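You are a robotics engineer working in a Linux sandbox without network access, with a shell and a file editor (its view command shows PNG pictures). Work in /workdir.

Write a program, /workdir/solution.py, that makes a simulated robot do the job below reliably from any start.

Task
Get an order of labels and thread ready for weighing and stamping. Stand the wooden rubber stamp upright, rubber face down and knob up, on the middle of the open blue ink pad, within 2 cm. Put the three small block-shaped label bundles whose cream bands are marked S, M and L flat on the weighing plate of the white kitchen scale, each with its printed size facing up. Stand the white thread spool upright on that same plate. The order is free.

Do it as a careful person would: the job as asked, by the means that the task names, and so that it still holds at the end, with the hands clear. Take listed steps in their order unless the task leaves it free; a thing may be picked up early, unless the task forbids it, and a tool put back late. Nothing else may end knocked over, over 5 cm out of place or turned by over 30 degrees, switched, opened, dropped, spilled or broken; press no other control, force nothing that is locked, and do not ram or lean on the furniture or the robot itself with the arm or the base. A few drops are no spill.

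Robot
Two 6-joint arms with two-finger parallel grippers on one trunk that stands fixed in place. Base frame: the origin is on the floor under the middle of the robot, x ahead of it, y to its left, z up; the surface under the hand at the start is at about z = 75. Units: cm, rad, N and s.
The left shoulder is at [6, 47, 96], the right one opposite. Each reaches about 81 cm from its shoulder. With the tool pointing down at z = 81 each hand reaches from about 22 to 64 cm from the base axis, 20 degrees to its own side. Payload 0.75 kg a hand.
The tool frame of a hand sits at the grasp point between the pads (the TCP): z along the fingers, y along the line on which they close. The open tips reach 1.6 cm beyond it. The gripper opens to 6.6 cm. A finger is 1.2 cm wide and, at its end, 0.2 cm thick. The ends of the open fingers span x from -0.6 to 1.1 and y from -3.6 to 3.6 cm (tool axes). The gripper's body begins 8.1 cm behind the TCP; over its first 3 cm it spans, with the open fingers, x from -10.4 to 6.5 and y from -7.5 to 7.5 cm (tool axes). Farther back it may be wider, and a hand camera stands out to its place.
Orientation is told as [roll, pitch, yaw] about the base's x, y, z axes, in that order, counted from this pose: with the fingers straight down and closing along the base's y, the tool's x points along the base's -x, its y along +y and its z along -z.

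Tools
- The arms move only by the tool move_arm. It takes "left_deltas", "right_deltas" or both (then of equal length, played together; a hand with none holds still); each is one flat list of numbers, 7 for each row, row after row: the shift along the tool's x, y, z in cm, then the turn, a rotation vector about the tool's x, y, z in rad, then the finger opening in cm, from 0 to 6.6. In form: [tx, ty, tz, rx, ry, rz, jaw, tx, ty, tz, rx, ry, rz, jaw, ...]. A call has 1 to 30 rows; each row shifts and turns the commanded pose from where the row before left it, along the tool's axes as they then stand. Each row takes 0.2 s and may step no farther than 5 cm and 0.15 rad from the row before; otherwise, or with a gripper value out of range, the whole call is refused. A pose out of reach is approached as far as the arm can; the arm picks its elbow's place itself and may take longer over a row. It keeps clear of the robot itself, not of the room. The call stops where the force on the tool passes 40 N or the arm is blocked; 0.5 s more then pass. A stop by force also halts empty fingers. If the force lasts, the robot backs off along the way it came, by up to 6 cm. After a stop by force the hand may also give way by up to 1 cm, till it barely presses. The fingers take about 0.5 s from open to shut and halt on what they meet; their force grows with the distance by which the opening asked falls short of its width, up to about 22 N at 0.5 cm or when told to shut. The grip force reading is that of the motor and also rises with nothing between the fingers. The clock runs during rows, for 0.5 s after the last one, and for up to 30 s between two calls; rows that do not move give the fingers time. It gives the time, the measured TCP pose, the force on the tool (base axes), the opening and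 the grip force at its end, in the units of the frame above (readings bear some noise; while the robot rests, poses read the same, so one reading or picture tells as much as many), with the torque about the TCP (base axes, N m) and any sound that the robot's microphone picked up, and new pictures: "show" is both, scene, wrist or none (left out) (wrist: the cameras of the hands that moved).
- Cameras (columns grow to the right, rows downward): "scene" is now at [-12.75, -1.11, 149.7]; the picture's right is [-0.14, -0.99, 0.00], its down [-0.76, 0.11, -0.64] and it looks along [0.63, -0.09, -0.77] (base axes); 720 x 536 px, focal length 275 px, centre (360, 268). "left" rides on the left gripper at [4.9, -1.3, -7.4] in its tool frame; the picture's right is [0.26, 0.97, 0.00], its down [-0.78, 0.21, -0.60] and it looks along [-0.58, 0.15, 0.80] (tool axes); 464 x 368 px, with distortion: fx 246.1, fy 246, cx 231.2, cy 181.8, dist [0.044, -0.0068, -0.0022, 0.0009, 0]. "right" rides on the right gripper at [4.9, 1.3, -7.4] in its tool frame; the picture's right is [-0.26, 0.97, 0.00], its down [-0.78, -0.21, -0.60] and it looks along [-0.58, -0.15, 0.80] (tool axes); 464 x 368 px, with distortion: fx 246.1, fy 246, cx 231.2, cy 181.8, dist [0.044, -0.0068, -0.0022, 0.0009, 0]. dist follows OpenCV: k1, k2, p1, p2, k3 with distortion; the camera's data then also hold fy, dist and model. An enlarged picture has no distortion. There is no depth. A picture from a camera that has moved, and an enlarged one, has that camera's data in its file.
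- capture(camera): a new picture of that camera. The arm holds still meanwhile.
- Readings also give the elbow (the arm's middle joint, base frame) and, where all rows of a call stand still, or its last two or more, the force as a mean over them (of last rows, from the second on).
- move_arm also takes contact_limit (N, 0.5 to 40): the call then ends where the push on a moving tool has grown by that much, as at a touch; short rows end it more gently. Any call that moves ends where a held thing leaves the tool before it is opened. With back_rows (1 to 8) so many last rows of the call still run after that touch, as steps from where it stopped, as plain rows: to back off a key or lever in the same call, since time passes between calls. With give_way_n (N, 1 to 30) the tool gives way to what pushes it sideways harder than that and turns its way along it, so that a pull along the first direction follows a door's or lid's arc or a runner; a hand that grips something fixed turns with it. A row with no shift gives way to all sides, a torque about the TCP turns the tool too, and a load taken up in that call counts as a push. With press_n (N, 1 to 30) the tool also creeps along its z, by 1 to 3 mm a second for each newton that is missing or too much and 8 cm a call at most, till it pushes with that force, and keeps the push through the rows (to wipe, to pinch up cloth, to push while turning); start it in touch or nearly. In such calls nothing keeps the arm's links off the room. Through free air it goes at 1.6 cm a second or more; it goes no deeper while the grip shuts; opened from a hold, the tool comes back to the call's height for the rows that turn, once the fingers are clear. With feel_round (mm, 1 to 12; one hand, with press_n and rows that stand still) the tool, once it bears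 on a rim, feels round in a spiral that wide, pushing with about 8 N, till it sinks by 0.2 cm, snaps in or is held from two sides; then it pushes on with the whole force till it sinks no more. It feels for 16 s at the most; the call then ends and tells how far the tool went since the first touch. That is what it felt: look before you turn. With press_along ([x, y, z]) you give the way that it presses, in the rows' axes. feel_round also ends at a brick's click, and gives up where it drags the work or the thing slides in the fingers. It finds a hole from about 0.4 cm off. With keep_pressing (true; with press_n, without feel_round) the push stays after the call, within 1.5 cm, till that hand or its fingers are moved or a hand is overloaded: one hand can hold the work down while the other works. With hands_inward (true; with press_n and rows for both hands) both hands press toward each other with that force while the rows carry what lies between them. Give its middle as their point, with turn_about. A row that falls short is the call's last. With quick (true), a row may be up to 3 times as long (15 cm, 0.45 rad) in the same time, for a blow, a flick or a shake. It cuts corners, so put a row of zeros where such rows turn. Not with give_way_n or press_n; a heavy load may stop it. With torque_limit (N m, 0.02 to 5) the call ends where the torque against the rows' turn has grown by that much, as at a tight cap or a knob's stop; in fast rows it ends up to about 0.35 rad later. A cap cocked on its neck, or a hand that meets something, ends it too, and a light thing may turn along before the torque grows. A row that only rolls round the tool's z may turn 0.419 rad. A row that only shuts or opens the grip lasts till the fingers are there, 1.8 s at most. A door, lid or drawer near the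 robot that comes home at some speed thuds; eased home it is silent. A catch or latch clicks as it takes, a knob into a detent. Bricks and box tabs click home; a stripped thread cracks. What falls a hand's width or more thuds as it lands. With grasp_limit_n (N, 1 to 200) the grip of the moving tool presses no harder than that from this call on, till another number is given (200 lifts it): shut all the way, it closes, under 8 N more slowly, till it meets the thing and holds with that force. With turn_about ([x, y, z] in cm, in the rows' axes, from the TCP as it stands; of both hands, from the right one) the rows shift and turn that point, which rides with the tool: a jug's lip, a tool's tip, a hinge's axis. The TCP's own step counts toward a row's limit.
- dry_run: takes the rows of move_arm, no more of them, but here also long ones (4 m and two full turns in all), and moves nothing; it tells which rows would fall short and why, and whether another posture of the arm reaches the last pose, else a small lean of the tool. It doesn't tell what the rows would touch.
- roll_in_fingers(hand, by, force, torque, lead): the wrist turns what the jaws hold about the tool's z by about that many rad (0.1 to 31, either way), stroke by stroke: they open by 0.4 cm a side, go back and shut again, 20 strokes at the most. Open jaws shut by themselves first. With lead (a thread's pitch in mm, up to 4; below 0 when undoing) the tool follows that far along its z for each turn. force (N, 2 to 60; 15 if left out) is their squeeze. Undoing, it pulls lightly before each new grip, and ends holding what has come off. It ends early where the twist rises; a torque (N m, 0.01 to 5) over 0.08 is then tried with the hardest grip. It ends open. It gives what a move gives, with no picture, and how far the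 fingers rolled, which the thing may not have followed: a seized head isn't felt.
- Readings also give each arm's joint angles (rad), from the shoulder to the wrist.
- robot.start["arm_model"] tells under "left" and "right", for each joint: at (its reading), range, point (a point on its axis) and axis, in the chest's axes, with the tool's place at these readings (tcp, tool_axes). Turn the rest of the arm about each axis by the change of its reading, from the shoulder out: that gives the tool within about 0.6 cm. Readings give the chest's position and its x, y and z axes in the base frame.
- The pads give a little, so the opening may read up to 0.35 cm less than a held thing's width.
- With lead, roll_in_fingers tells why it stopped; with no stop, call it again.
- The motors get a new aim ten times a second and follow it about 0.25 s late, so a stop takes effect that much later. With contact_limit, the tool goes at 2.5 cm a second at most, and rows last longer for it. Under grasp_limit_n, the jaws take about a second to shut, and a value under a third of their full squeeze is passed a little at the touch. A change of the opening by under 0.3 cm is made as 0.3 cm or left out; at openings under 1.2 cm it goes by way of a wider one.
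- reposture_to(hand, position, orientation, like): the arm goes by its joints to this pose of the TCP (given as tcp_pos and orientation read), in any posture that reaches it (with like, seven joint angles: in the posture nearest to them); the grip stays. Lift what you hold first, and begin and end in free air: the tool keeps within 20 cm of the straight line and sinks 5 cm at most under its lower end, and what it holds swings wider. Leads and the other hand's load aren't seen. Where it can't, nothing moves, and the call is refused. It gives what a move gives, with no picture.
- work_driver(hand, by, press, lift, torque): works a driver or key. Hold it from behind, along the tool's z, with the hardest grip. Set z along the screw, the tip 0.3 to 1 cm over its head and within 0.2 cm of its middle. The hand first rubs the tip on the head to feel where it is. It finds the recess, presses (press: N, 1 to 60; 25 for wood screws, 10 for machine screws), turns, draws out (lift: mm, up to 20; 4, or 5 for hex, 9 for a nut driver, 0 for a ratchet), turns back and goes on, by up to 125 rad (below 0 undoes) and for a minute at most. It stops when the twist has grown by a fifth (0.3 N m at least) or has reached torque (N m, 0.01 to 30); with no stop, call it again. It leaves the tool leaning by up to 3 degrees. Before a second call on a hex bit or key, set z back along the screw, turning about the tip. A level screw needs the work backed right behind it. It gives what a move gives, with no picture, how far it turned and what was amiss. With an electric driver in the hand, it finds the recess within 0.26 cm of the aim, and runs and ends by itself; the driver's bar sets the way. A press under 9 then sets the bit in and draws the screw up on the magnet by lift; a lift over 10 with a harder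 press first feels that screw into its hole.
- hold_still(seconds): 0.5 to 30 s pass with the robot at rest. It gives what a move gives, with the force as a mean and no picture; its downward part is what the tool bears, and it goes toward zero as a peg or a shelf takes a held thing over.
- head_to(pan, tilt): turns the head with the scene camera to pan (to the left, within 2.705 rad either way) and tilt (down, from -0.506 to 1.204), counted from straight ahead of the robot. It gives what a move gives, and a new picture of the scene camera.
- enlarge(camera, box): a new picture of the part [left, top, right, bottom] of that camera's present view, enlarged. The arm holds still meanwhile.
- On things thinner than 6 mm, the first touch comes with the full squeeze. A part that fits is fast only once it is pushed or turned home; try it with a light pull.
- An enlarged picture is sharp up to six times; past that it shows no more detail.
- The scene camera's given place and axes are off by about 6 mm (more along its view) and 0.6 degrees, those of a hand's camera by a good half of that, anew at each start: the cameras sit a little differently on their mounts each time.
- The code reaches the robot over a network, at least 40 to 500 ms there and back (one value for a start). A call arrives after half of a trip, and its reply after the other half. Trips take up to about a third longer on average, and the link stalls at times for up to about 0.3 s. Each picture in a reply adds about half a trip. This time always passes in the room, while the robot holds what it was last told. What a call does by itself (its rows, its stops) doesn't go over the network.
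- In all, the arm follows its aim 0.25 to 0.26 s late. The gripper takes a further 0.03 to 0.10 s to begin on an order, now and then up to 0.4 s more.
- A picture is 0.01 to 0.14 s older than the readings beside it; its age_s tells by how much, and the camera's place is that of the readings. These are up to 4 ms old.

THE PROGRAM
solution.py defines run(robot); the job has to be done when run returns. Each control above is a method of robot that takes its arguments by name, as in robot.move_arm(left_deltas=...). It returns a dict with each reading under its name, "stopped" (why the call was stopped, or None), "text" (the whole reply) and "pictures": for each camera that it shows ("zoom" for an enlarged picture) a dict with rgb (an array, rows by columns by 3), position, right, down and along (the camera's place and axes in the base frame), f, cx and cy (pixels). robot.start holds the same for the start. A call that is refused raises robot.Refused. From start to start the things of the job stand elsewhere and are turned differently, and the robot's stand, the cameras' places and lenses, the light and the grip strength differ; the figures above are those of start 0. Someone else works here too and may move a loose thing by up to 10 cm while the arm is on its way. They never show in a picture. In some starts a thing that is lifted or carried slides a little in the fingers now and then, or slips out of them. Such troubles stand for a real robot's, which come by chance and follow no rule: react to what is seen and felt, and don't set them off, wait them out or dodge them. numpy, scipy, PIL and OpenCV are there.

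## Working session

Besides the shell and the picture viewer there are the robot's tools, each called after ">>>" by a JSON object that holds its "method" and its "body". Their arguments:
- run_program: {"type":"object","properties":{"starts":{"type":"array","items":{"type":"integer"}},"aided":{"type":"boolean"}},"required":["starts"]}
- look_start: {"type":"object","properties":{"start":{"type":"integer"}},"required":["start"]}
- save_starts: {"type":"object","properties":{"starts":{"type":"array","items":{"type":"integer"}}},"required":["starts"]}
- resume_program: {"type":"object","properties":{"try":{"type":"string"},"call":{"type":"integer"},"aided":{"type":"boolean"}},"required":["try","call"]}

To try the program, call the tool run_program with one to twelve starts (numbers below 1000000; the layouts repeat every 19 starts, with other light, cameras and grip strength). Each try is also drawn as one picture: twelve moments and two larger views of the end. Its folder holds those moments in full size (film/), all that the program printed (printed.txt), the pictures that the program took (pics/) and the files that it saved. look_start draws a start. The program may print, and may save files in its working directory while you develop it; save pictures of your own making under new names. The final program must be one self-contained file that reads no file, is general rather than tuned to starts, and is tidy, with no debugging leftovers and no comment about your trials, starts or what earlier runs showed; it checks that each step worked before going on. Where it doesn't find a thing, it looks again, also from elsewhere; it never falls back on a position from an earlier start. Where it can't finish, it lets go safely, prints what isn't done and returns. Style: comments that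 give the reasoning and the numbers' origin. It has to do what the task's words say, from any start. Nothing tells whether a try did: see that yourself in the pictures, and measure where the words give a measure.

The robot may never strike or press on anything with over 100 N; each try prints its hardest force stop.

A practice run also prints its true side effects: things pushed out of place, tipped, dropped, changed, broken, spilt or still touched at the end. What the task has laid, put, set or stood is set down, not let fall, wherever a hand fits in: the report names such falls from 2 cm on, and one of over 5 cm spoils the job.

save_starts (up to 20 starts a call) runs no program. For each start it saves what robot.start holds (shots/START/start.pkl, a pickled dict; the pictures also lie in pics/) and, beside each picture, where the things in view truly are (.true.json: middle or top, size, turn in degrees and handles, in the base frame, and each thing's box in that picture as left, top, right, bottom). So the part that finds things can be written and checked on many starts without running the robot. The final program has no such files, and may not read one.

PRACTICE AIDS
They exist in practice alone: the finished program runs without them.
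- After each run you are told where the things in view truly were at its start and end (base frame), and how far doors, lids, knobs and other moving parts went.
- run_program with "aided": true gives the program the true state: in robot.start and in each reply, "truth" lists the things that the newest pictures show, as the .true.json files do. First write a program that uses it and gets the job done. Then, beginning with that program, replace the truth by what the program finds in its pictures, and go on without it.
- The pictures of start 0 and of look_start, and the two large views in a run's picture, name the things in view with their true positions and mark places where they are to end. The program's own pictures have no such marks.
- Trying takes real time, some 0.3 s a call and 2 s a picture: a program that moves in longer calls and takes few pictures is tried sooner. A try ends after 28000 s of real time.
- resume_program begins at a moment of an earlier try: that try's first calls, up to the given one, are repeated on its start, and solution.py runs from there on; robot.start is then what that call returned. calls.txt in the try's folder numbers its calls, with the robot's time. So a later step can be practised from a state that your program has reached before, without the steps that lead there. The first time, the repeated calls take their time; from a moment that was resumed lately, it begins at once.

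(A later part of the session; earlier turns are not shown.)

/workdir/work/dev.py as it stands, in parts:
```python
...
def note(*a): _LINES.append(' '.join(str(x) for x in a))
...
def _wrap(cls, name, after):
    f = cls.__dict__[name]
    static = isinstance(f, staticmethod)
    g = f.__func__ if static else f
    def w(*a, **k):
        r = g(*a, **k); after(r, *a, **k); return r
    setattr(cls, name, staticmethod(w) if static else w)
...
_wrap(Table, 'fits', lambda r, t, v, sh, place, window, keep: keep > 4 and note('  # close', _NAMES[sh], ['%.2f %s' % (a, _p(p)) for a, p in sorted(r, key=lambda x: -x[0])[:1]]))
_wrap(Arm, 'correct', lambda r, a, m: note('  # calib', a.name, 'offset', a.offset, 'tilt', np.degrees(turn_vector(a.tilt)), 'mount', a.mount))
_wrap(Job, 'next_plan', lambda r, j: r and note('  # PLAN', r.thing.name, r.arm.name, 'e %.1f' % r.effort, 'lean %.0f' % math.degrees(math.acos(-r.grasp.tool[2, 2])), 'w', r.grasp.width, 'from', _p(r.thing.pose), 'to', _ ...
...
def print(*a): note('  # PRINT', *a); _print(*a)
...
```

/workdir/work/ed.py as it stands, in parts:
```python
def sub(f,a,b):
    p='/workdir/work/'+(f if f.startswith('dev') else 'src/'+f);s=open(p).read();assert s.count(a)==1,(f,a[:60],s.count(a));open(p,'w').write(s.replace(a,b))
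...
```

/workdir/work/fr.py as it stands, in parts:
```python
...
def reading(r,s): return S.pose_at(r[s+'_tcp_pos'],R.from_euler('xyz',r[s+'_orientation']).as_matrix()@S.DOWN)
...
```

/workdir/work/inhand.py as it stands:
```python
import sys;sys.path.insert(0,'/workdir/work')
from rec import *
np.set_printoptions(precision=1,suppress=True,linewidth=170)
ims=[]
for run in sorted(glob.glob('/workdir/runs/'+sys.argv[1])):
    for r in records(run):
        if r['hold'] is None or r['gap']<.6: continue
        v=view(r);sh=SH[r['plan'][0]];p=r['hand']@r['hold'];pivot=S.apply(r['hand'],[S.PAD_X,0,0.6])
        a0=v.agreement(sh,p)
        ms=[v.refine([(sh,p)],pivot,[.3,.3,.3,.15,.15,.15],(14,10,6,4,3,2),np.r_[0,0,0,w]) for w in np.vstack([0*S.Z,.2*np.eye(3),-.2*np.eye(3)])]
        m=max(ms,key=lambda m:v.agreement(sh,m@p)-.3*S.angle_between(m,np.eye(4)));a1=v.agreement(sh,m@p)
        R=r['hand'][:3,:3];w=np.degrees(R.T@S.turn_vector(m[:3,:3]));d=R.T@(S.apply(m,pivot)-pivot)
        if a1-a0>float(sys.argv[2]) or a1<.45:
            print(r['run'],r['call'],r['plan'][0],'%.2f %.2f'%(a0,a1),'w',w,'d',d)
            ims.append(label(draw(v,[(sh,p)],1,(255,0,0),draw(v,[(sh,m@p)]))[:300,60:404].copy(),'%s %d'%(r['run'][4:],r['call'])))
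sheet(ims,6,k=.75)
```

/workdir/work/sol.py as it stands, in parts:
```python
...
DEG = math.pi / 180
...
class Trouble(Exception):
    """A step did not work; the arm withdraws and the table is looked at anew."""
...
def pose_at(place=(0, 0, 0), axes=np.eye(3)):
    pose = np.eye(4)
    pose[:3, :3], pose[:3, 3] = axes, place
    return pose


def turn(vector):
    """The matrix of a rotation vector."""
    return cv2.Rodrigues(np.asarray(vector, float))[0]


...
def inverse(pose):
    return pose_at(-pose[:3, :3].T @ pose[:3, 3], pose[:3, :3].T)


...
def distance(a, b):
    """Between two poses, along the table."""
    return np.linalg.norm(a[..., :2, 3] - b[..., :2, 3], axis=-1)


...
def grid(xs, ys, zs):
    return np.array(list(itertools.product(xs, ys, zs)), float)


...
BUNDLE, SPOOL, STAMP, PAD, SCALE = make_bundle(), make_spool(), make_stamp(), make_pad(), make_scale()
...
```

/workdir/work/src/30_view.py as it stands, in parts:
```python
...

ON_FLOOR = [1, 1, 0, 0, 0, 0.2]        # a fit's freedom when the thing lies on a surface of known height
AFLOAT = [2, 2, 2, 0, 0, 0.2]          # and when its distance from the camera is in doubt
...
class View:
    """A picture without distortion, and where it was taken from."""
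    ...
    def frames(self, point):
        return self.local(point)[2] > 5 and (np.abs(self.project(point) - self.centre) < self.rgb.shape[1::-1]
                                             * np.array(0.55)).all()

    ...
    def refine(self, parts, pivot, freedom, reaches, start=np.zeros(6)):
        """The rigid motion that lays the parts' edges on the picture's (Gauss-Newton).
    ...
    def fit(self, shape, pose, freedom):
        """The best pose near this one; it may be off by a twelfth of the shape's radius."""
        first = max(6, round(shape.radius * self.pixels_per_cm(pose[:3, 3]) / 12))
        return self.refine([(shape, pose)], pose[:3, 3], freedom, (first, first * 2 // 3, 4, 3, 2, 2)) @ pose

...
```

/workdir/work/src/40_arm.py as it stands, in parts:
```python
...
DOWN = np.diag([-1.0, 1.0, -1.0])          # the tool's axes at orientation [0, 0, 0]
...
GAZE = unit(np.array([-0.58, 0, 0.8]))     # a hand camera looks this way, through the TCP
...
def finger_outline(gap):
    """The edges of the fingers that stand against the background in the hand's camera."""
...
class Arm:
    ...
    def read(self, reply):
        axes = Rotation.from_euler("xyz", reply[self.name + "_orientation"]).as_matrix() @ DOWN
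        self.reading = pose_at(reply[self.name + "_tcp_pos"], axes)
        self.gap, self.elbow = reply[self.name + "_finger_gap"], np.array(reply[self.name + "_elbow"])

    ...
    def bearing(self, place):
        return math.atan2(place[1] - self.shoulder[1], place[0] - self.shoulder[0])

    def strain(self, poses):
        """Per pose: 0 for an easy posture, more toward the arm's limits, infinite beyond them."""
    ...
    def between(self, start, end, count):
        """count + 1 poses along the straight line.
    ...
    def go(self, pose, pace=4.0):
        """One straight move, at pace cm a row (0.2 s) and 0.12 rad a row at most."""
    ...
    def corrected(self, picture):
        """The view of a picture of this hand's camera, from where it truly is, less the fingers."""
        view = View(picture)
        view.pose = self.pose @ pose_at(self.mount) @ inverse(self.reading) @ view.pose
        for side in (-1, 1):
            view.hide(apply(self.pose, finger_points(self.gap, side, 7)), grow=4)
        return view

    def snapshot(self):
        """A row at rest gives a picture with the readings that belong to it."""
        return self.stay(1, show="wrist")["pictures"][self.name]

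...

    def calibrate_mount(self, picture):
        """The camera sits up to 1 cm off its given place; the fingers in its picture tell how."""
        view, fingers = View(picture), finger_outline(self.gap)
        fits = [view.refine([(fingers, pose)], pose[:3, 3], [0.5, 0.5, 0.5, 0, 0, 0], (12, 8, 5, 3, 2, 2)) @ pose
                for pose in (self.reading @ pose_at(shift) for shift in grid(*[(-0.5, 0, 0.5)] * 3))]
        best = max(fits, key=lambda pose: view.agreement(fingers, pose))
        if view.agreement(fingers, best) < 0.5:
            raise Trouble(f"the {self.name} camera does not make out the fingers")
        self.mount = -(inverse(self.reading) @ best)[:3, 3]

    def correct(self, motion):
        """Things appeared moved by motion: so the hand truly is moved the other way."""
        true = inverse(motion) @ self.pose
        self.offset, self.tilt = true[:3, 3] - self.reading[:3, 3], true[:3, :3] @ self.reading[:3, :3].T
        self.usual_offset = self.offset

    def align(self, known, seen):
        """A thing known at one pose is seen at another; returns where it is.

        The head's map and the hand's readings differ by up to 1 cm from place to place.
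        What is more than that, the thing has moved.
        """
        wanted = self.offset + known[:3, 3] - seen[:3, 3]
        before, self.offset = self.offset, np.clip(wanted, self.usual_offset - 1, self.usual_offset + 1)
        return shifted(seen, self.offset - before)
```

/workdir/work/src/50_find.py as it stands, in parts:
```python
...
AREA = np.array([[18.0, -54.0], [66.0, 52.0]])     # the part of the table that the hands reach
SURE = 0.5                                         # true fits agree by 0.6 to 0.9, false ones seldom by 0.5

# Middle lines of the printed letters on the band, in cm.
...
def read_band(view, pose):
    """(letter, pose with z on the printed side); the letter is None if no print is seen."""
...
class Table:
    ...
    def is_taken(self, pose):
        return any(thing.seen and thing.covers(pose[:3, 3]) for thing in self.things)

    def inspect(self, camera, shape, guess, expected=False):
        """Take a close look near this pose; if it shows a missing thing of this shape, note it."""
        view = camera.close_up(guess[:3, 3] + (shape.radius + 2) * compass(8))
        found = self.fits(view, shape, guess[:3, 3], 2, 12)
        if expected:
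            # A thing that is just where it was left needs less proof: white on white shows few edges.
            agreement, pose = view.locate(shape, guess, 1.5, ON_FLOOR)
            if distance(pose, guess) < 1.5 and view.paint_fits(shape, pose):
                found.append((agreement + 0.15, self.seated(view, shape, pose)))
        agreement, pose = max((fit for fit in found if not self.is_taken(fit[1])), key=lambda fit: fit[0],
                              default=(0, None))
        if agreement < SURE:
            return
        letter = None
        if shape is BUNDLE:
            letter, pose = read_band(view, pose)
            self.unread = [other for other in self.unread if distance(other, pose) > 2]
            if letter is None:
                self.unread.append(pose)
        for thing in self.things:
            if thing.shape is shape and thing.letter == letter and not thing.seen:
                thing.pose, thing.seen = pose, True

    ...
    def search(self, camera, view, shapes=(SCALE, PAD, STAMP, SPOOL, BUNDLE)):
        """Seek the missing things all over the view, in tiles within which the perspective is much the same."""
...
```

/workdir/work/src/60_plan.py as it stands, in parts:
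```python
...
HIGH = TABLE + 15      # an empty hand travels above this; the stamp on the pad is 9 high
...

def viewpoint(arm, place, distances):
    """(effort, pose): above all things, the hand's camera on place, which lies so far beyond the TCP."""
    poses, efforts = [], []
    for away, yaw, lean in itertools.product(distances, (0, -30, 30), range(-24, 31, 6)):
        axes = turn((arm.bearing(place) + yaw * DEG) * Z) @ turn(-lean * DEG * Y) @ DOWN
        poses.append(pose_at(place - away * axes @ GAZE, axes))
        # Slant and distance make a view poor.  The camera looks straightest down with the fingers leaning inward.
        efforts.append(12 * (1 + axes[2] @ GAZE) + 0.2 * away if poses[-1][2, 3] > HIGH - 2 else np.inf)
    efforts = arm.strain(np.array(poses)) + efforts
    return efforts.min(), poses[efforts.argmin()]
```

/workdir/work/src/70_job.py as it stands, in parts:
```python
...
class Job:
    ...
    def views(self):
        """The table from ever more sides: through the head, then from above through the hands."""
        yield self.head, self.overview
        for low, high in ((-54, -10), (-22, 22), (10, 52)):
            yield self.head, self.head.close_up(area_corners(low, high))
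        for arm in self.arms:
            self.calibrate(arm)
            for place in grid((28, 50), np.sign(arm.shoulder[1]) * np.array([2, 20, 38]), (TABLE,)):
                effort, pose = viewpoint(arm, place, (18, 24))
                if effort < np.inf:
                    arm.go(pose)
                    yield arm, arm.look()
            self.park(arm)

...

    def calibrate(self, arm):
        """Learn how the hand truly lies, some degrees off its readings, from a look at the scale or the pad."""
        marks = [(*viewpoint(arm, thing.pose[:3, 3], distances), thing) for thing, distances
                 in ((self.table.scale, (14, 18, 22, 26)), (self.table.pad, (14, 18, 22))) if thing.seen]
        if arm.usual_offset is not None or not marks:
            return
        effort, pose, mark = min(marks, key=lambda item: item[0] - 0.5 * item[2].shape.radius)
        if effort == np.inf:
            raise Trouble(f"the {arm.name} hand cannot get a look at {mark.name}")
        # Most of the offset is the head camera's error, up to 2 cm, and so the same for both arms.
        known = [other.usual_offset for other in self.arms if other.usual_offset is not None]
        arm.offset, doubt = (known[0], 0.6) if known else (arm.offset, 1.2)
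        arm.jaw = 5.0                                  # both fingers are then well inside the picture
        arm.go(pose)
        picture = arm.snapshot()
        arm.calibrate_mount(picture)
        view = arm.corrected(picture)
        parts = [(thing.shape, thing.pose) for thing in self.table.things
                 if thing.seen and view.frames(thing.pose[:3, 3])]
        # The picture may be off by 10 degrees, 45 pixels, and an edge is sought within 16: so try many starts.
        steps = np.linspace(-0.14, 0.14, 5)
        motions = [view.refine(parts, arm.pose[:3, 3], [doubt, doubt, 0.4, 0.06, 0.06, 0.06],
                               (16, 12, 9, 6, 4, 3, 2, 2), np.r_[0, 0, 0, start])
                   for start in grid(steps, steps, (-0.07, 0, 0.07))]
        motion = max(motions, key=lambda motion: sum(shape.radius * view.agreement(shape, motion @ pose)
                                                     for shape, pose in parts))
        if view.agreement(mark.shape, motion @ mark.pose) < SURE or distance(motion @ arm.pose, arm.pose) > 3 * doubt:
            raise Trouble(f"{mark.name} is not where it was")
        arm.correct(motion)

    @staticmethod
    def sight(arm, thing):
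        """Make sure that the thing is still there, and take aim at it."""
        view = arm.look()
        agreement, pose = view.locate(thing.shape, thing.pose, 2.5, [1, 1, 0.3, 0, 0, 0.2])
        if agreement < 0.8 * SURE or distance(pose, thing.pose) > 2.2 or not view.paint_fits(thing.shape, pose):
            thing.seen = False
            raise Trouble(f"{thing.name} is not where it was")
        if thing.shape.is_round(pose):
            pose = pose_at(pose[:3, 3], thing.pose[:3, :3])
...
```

```bash
cd /workdir && sed -i "s#for run in sorted(glob.glob('/workdir/runs/'+sys.argv\[1\])):#for run in sorted(sum((glob.glob('/workdir/runs/'+a+'*') for a in sys.argv[1].split(',')),[])):#" work/inhand.py && python3 work/inhand.py 007,013 .15 2>&1 | tail -40
```

```text
007_start8 174 the stamp 0.00 0.00 w [0. 0. 0.] d [0. 0. 0.]
007_start8 175 the stamp 0.01 0.11 w [ 6.9 -3.4  1.3] d [-0.1 -0.1 -0. ]
007_start8 177 the stamp 0.02 0.46 w [ 0.7 -5.9  1.1] d [-0.1  0.  -0. ]
007_start8 178 the stamp 0.00 0.25 w [ 3.1 -1.7  1.4] d [-0.  -0.1 -0. ]
007_start8 179 the stamp 0.00 0.00 w [0. 0. 0.] d [0. 0. 0.]
007_start8 180 the stamp 0.00 0.00 w [0. 0. 0.] d [0. 0. 0.]
007_start8 196 the spool 0.03 0.05 w [-1.6  1.4  0.1] d [0.1 0.  0.1]
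007_start8 199 the spool 0.05 0.30 w [-5.4 15.9  0.2] d [-0.  -0.1 -0.2]
007_start8 216 the spool 0.27 0.62 w [-0.7  8.  -0.4] d [ 0.2  0.1 -0. ]
013_start1 35 bundle S 0.22 0.61 w [ 3.3 -2.5  0. ] d [ 0.  -0.1 -0.1]
013_start1 75 bundle M 0.04 0.48 w [ 3.4 -0.6 -0.2] d [-0.2 -0.1  0. ]
013_start1 108 bundle L 0.19 0.57 w [ 3.2 -1.8 -0.3] d [-0.  -0.1 -0. ]
013_start1 140 the stamp 0.21 0.75 w [-2.6  0.6  2.4] d [0.3 0.  0.2]
013_start1 171 the spool 0.27 0.51 w [-0.8  0.5  0.5] d [ 0.1  0.1 -0.2]
013_start10 32 bundle S 0.15 0.68 w [ 1.6 -0.1 -0.6] d [ 0.  -0.1  0.2]
013_start10 62 bundle M 0.25 0.66 w [ 1.4 -1.1 -0.1] d [-0.1 -0.2  0.3]
013_start10 97 bundle L 0.27 0.68 w [ 1.5 -2.9 -0.6] d [-0.  -0.1  0.2]
013_start10 126 the stamp 0.27 0.73 w [ 3.4  0.6 -9.3] d [-0.1  0.   0.1]
013_start10 158 the spool 0.40 0.60 w [ 0.5 -1.1 -0.1] d [-0.1 -0.   0.3]
013_start11 37 bundle S 0.25 0.68 w [ 0.   1.  -0.3] d [-0.1 -0.1  0.2]
013_start11 69 bundle M 0.19 0.64 w [-0.2 -0.5  0. ] d [ 0.  -0.1  0.1]
013_start11 97 bundle L 0.28 0.65 w [-0.  -0.8 -0.6] d [-0.1 -0.1  0.2]
013_start11 163 the spool 0.06 0.48 w [-3.3 -2.8  1.1] d [-0.4  0.2  0.2]
013_start12 40 bundle S 0.33 0.67 w [ 0.8 -0.2  0.2] d [-0.  -0.1  0.1]
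013_start12 67 bundle M 0.36 0.67 w [ 1.  -2.  -0.3] d [ 0.  -0.2  0.1]
013_start12 97 bundle L 0.16 0.63 w [ 0.9 -0.7  0.2] d [-0.  -0.2  0.3]
013_start12 138 the spool 0.42 0.63 w [ 0.  -0.6 -0.2] d [-0.1 -0.   0.2]
013_start12 171 the stamp 0.11 0.63 w [10.  15.4 10.1] d [-0.2  0.1 -0.2]
013_start14 35 bundle S 0.24 0.72 w [ 2.5 -0.9  0.5] d [ 0.  -0.2  0. ]
013_start14 63 bundle M 0.10 0.56 w [ 3.5 -1.2 -1. ] d [-0.2 -0.1 -0. ]
013_start14 121 the stamp 0.16 0.63 w [ 1.5 -0.7 -3. ] d [0.3 0.  0.1]
013_start14 161 the spool 0.22 0.60 w [ 1.5 -1.8 -0.8] d [ 0.1 -0.1  0.2]
013_start3 37 bundle S 0.02 0.58 w [ 3.2 -1.2 -0.4] d [ 0.1 -0.2  0.2]
013_start3 62 bundle M 0.06 0.55 w [ 2.7 -2.9  0.6] d [ 0.1 -0.2  0.1]
013_start3 92 bundle L 0.09 0.55 w [ 2.9 -5.1 -0.5] d [-0.1 -0.1 -0. ]
013_start3 130 the stamp 0.28 0.57 w [-7.3  0.1 -3.4] d [-0.1  0.   0.2]
013_start9 104 bundle S 0.33 0.66 w [ 1.1 -3.1 -0.9] d [-0.  -0.1  0.1]
013_start9 134 bundle M 0.35 0.69 w [ 0.7 -0.6 -0.1] d [-0.  -0.2  0. ]
013_start9 161 bundle L 0.18 0.65 w [ 0.9 -1.6 -0.2] d [-0.  -0.2  0.2]
013_start9 215 the spool 0.32 0.72 w [ 1.1 -1.4 -0.1] d [ 0.  -0.1  0.3]
```

View /workdir/work/a.png

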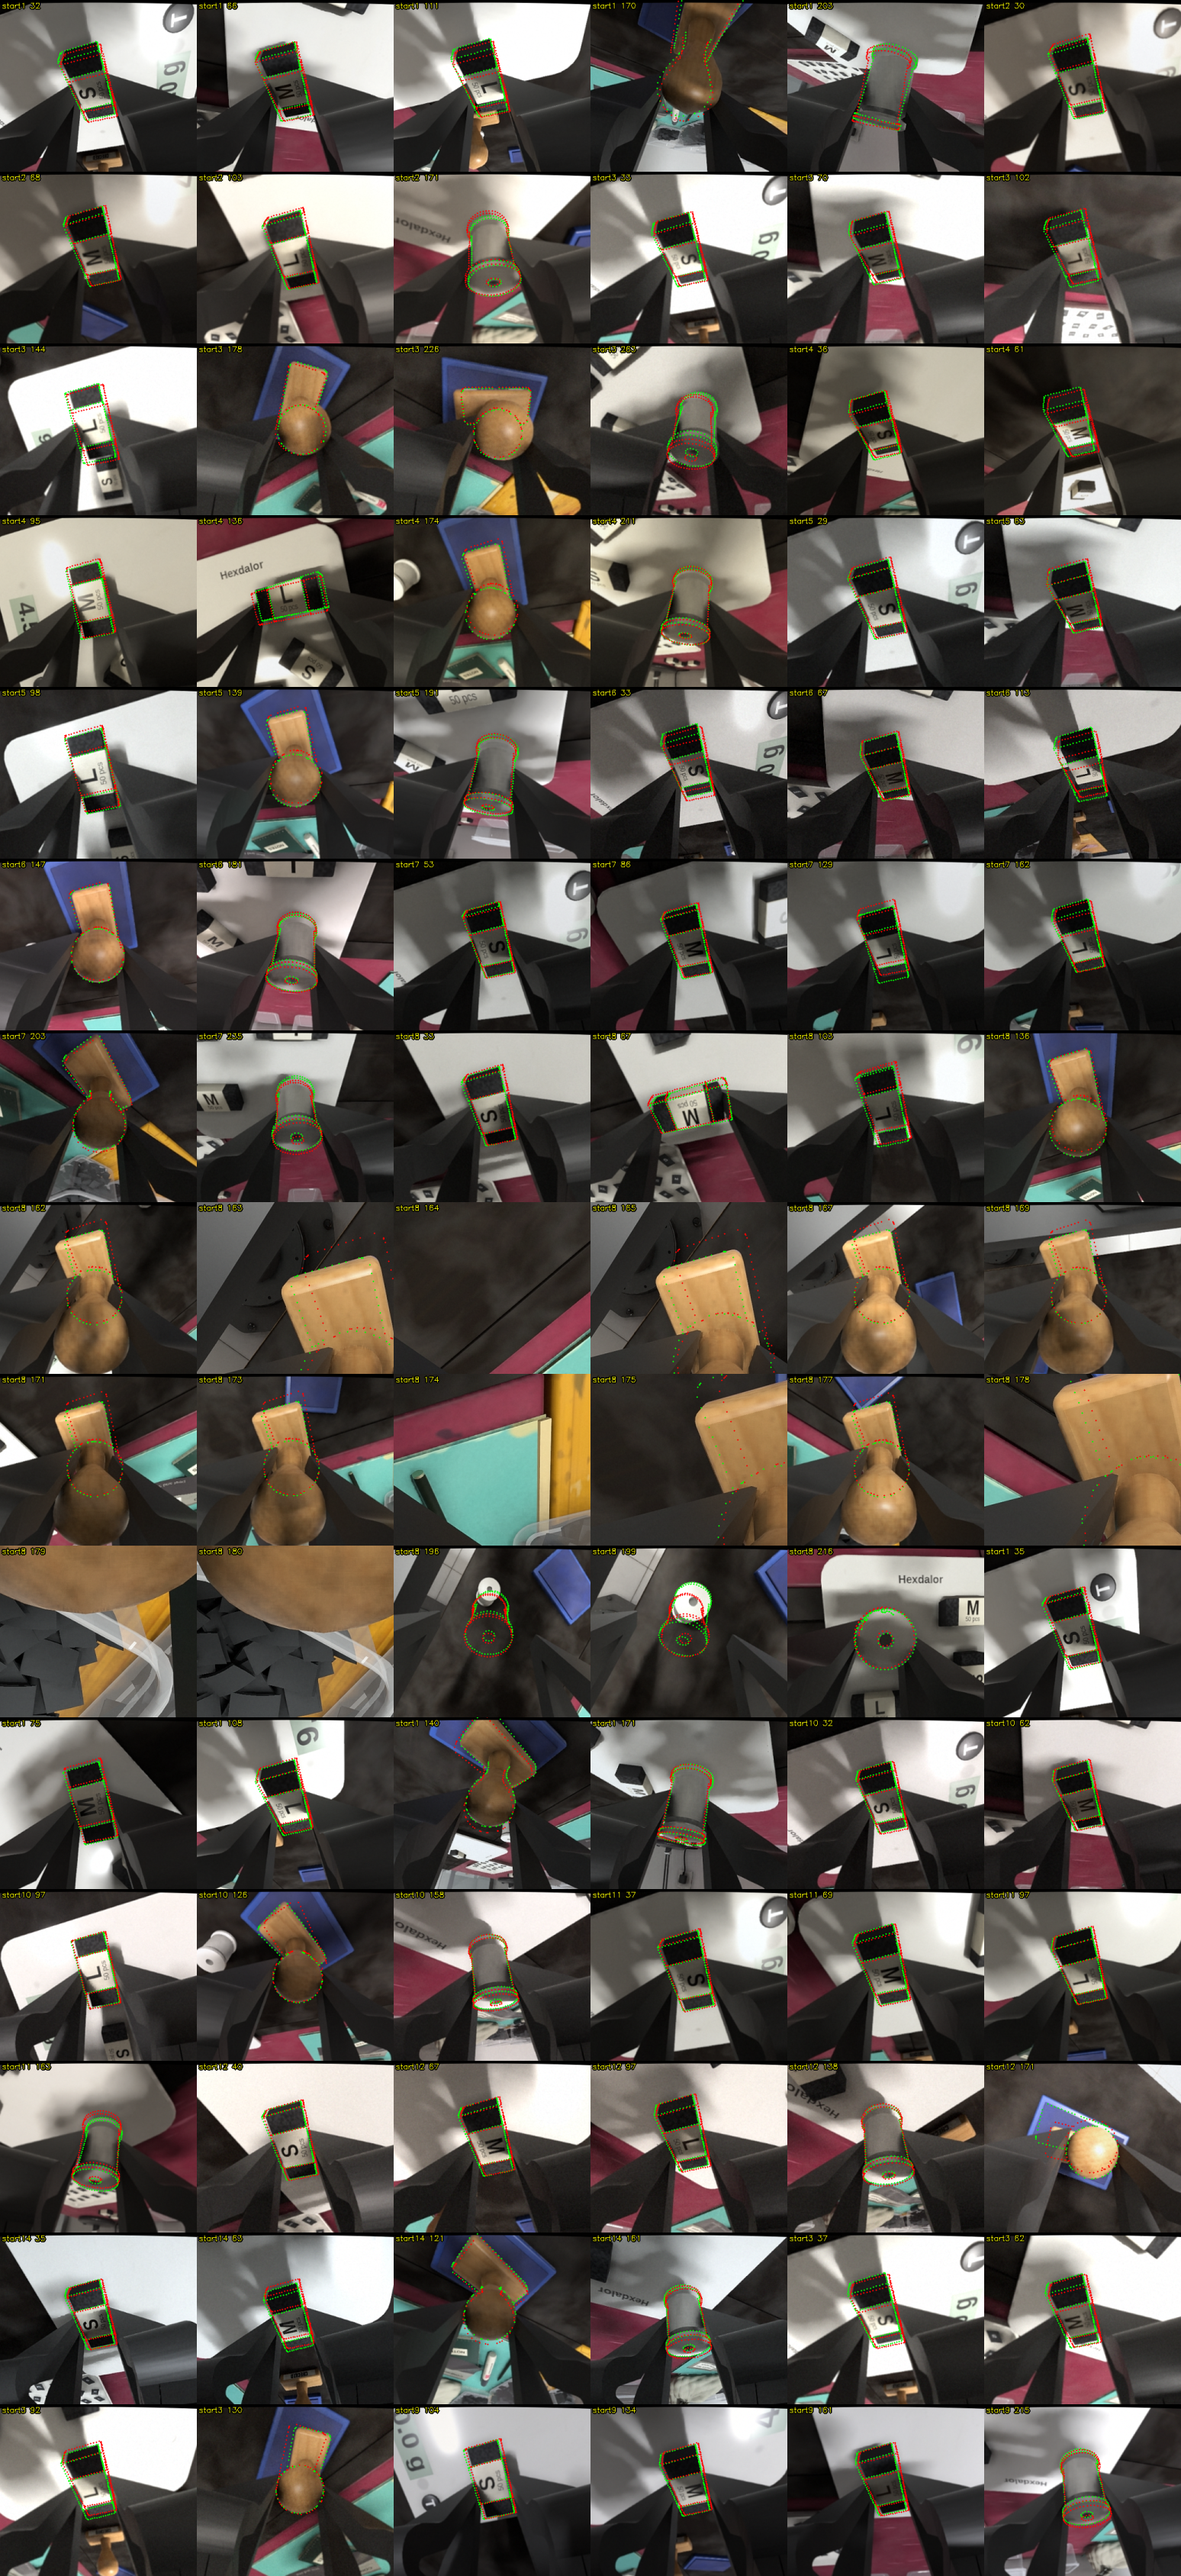

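```bash
cd /workdir && cat > /tmp/e3.py <<'EOF'
import sys;sys.path.insert(0,'/workdir/work')
from ed import *
between('60_plan.py','def viewpoint(',None,'''def viewpoints(arm, place):
    """Poses above all things from which the hand's camera looks at place: the best for each of three headings."""
    for yaw in (0, -30, 30):
        poses, efforts = [], []
        for away, lean in itertools.product((14, 18, 22, 26, 30), range(-24, 31, 6)):
            axes = turn((arm.bearing(place) + yaw * DEG) * Z) @ turn(-lean * DEG * Y) @ DOWN
            poses.append(pose_at(place - away * axes @ GAZE, axes))
            # Slant and distance make a view poor.  The camera looks straightest down with the fingers leaning inward.
            efforts.append(12 * (1 + axes[2] @ GAZE) + 0.2 * away if poses[-1][2, 3] > HIGH - 2 else np.inf)
        efforts = arm.strain(np.array(poses)) + efforts
        if efforts.min() < np.inf:
            yield poses[efforts.argmin()]
''')
sub('70_job.py','''                effort, pose = viewpoint(arm, place, (18, 24))
                if effort < np.inf:
''','''                for pose in itertools.islice(viewpoints(arm, place), 1):
''')
between('70_job.py','    def calibrate(self, arm)','    @staticmethod\n    def sight','''    def calibrate(self, arm):
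        """Learn how the hand truly lies, some degrees off its readings, from a look at the scale or the pad."""
        marks = [thing for thing in (self.table.scale, self.table.pad) if thing.seen]
        if arm.usual_offset is not None or not marks:
            return
        # Most of the offset is the head camera's error, up to 2 cm, and so the same for both arms.
        known = [other.usual_offset for other in self.arms if other.usual_offset is not None]
        arm.offset, doubt = (known[0], 0.6) if known else (arm.offset, 1.2)
        arm.jaw = 5.0                                  # both fingers are then well inside the picture
        for mark in marks:
            for pose in viewpoints(arm, mark.pose[:3, 3]):
                arm.go(pose)
                if arm.calibrate(mark, [thing for thing in self.table.things if thing.seen], doubt):
                    return
        raise Trouble(f"the {arm.name} camera does not see the scale or the pad where the head does")

''')
between('40_arm.py','    def calibrate_mount(','    def align(','''    def calibrate_mount(self, picture):
        """The camera sits up to 1 cm off its given place; the fingers in its picture tell how."""
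        view, fingers = View(picture), finger_outline(self.gap)
        fits = [view.refine([(fingers, pose)], pose[:3, 3], [0.5, 0.5, 0.5, 0, 0, 0], (12, 8, 5, 3, 2, 2)) @ pose
                for pose in (self.reading @ pose_at(shift) for shift in grid(*[(-0.5, 0, 0.5)] * 3))]
        best = max(fits, key=lambda pose: view.agreement(fingers, pose))
        if view.agreement(fingers, best) > SURE:
            self.mount = -(inverse(self.reading) @ best)[:3, 3]

    def calibrate(self, mark, things, doubt):
        """Correct the readings, whose place is in doubt by so many cm, by the known things in view.

        Returns False if the biggest of them, mark, is not seen near its place.
        """
        picture = self.snapshot()
        self.calibrate_mount(picture)
        view = self.corrected(picture)
        parts = [(thing.shape, thing.pose) for thing in things if view.frames(thing.pose[:3, 3])]
        # The picture may be off by 10 degrees, 45 pixels, and an edge is sought within 16: so try many starts.
        steps = np.linspace(-0.14, 0.14, 5)
        motions = [view.refine(parts, self.pose[:3, 3], [doubt, doubt, 0.4, 0.06, 0.06, 0.06],
                               (16, 12, 9, 6, 4, 3, 2, 2), np.r_[0, 0, 0, start])
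                   for start in grid(steps, steps, (-0.07, 0, 0.07))]
        motion = max(motions, key=lambda motion: sum(shape.radius * view.agreement(shape, motion @ pose)
                                                     for shape, pose in parts))
        true = inverse(motion) @ self.pose             # things appear moved one way, so the hand is off the other
        if view.agreement(mark.shape, motion @ mark.pose) < SURE or distance(true, self.pose) > 3 * doubt:
            return False
        self.offset = self.usual_offset = true[:3, 3] - self.reading[:3, 3]
        self.tilt = true[:3, :3] @ self.reading[:3, :3].T
        return True

''')
sub('50_find.py','''SURE = 0.5                                         # true fits agree by 0.6 to 0.9, false ones seldom by 0.5
''','')
sub('30_view.py','''ON_FLOOR = [1''','''SURE = 0.5                             # true fits agree by 0.6 to 0.9, false ones seldom by 0.5
ON_FLOOR = [1''')
sub('50_find.py','''        agreement, pose = max((fit for fit in found if not self.is_taken(fit[1])), key=lambda fit: fit[0],
                              default=(0, None))
''','''        if shape is BUNDLE:                # a letter is better proof than edges, which are dark on dark
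            found = [(agreement + 0.25 * bool(read_band(view, pose)[0]), pose) for agreement, pose in found]
        agreement, pose = max((fit for fit in found if not self.is_taken(fit[1])), key=lambda fit: fit[0],
                              default=(0, None))
''')
sub('dev.py',"_wrap(Arm, 'correct', lambda r, a, m: note('  # calib', a.name,","_wrap(Arm, 'calibrate', lambda r, a, m, *k: note('  # calib', r, m.name, a.name,")
EOF
python3 /tmp/e3.py; work/build.sh work/dev.py; cat > work/summ.py <<'EOF'
import sys,glob,re
for d in sorted(glob.glob('/workdir/runs/'+sys.argv[1]+'*')):
    L=open(d+'/log.txt').read().splitlines()
    print(d[14:],'plans',' '.join(l.split()[3][:2] for l in L if '# PLAN' in l))
    for i,l in enumerate(L):
        if re.search(sys.argv[2] if len(sys.argv)>2 else 'PRINT|calib False|Traceback|missing \[.+\]',l): print('   ',i+1,l.strip()[:170])
EOF
```

```text
(no output)
```

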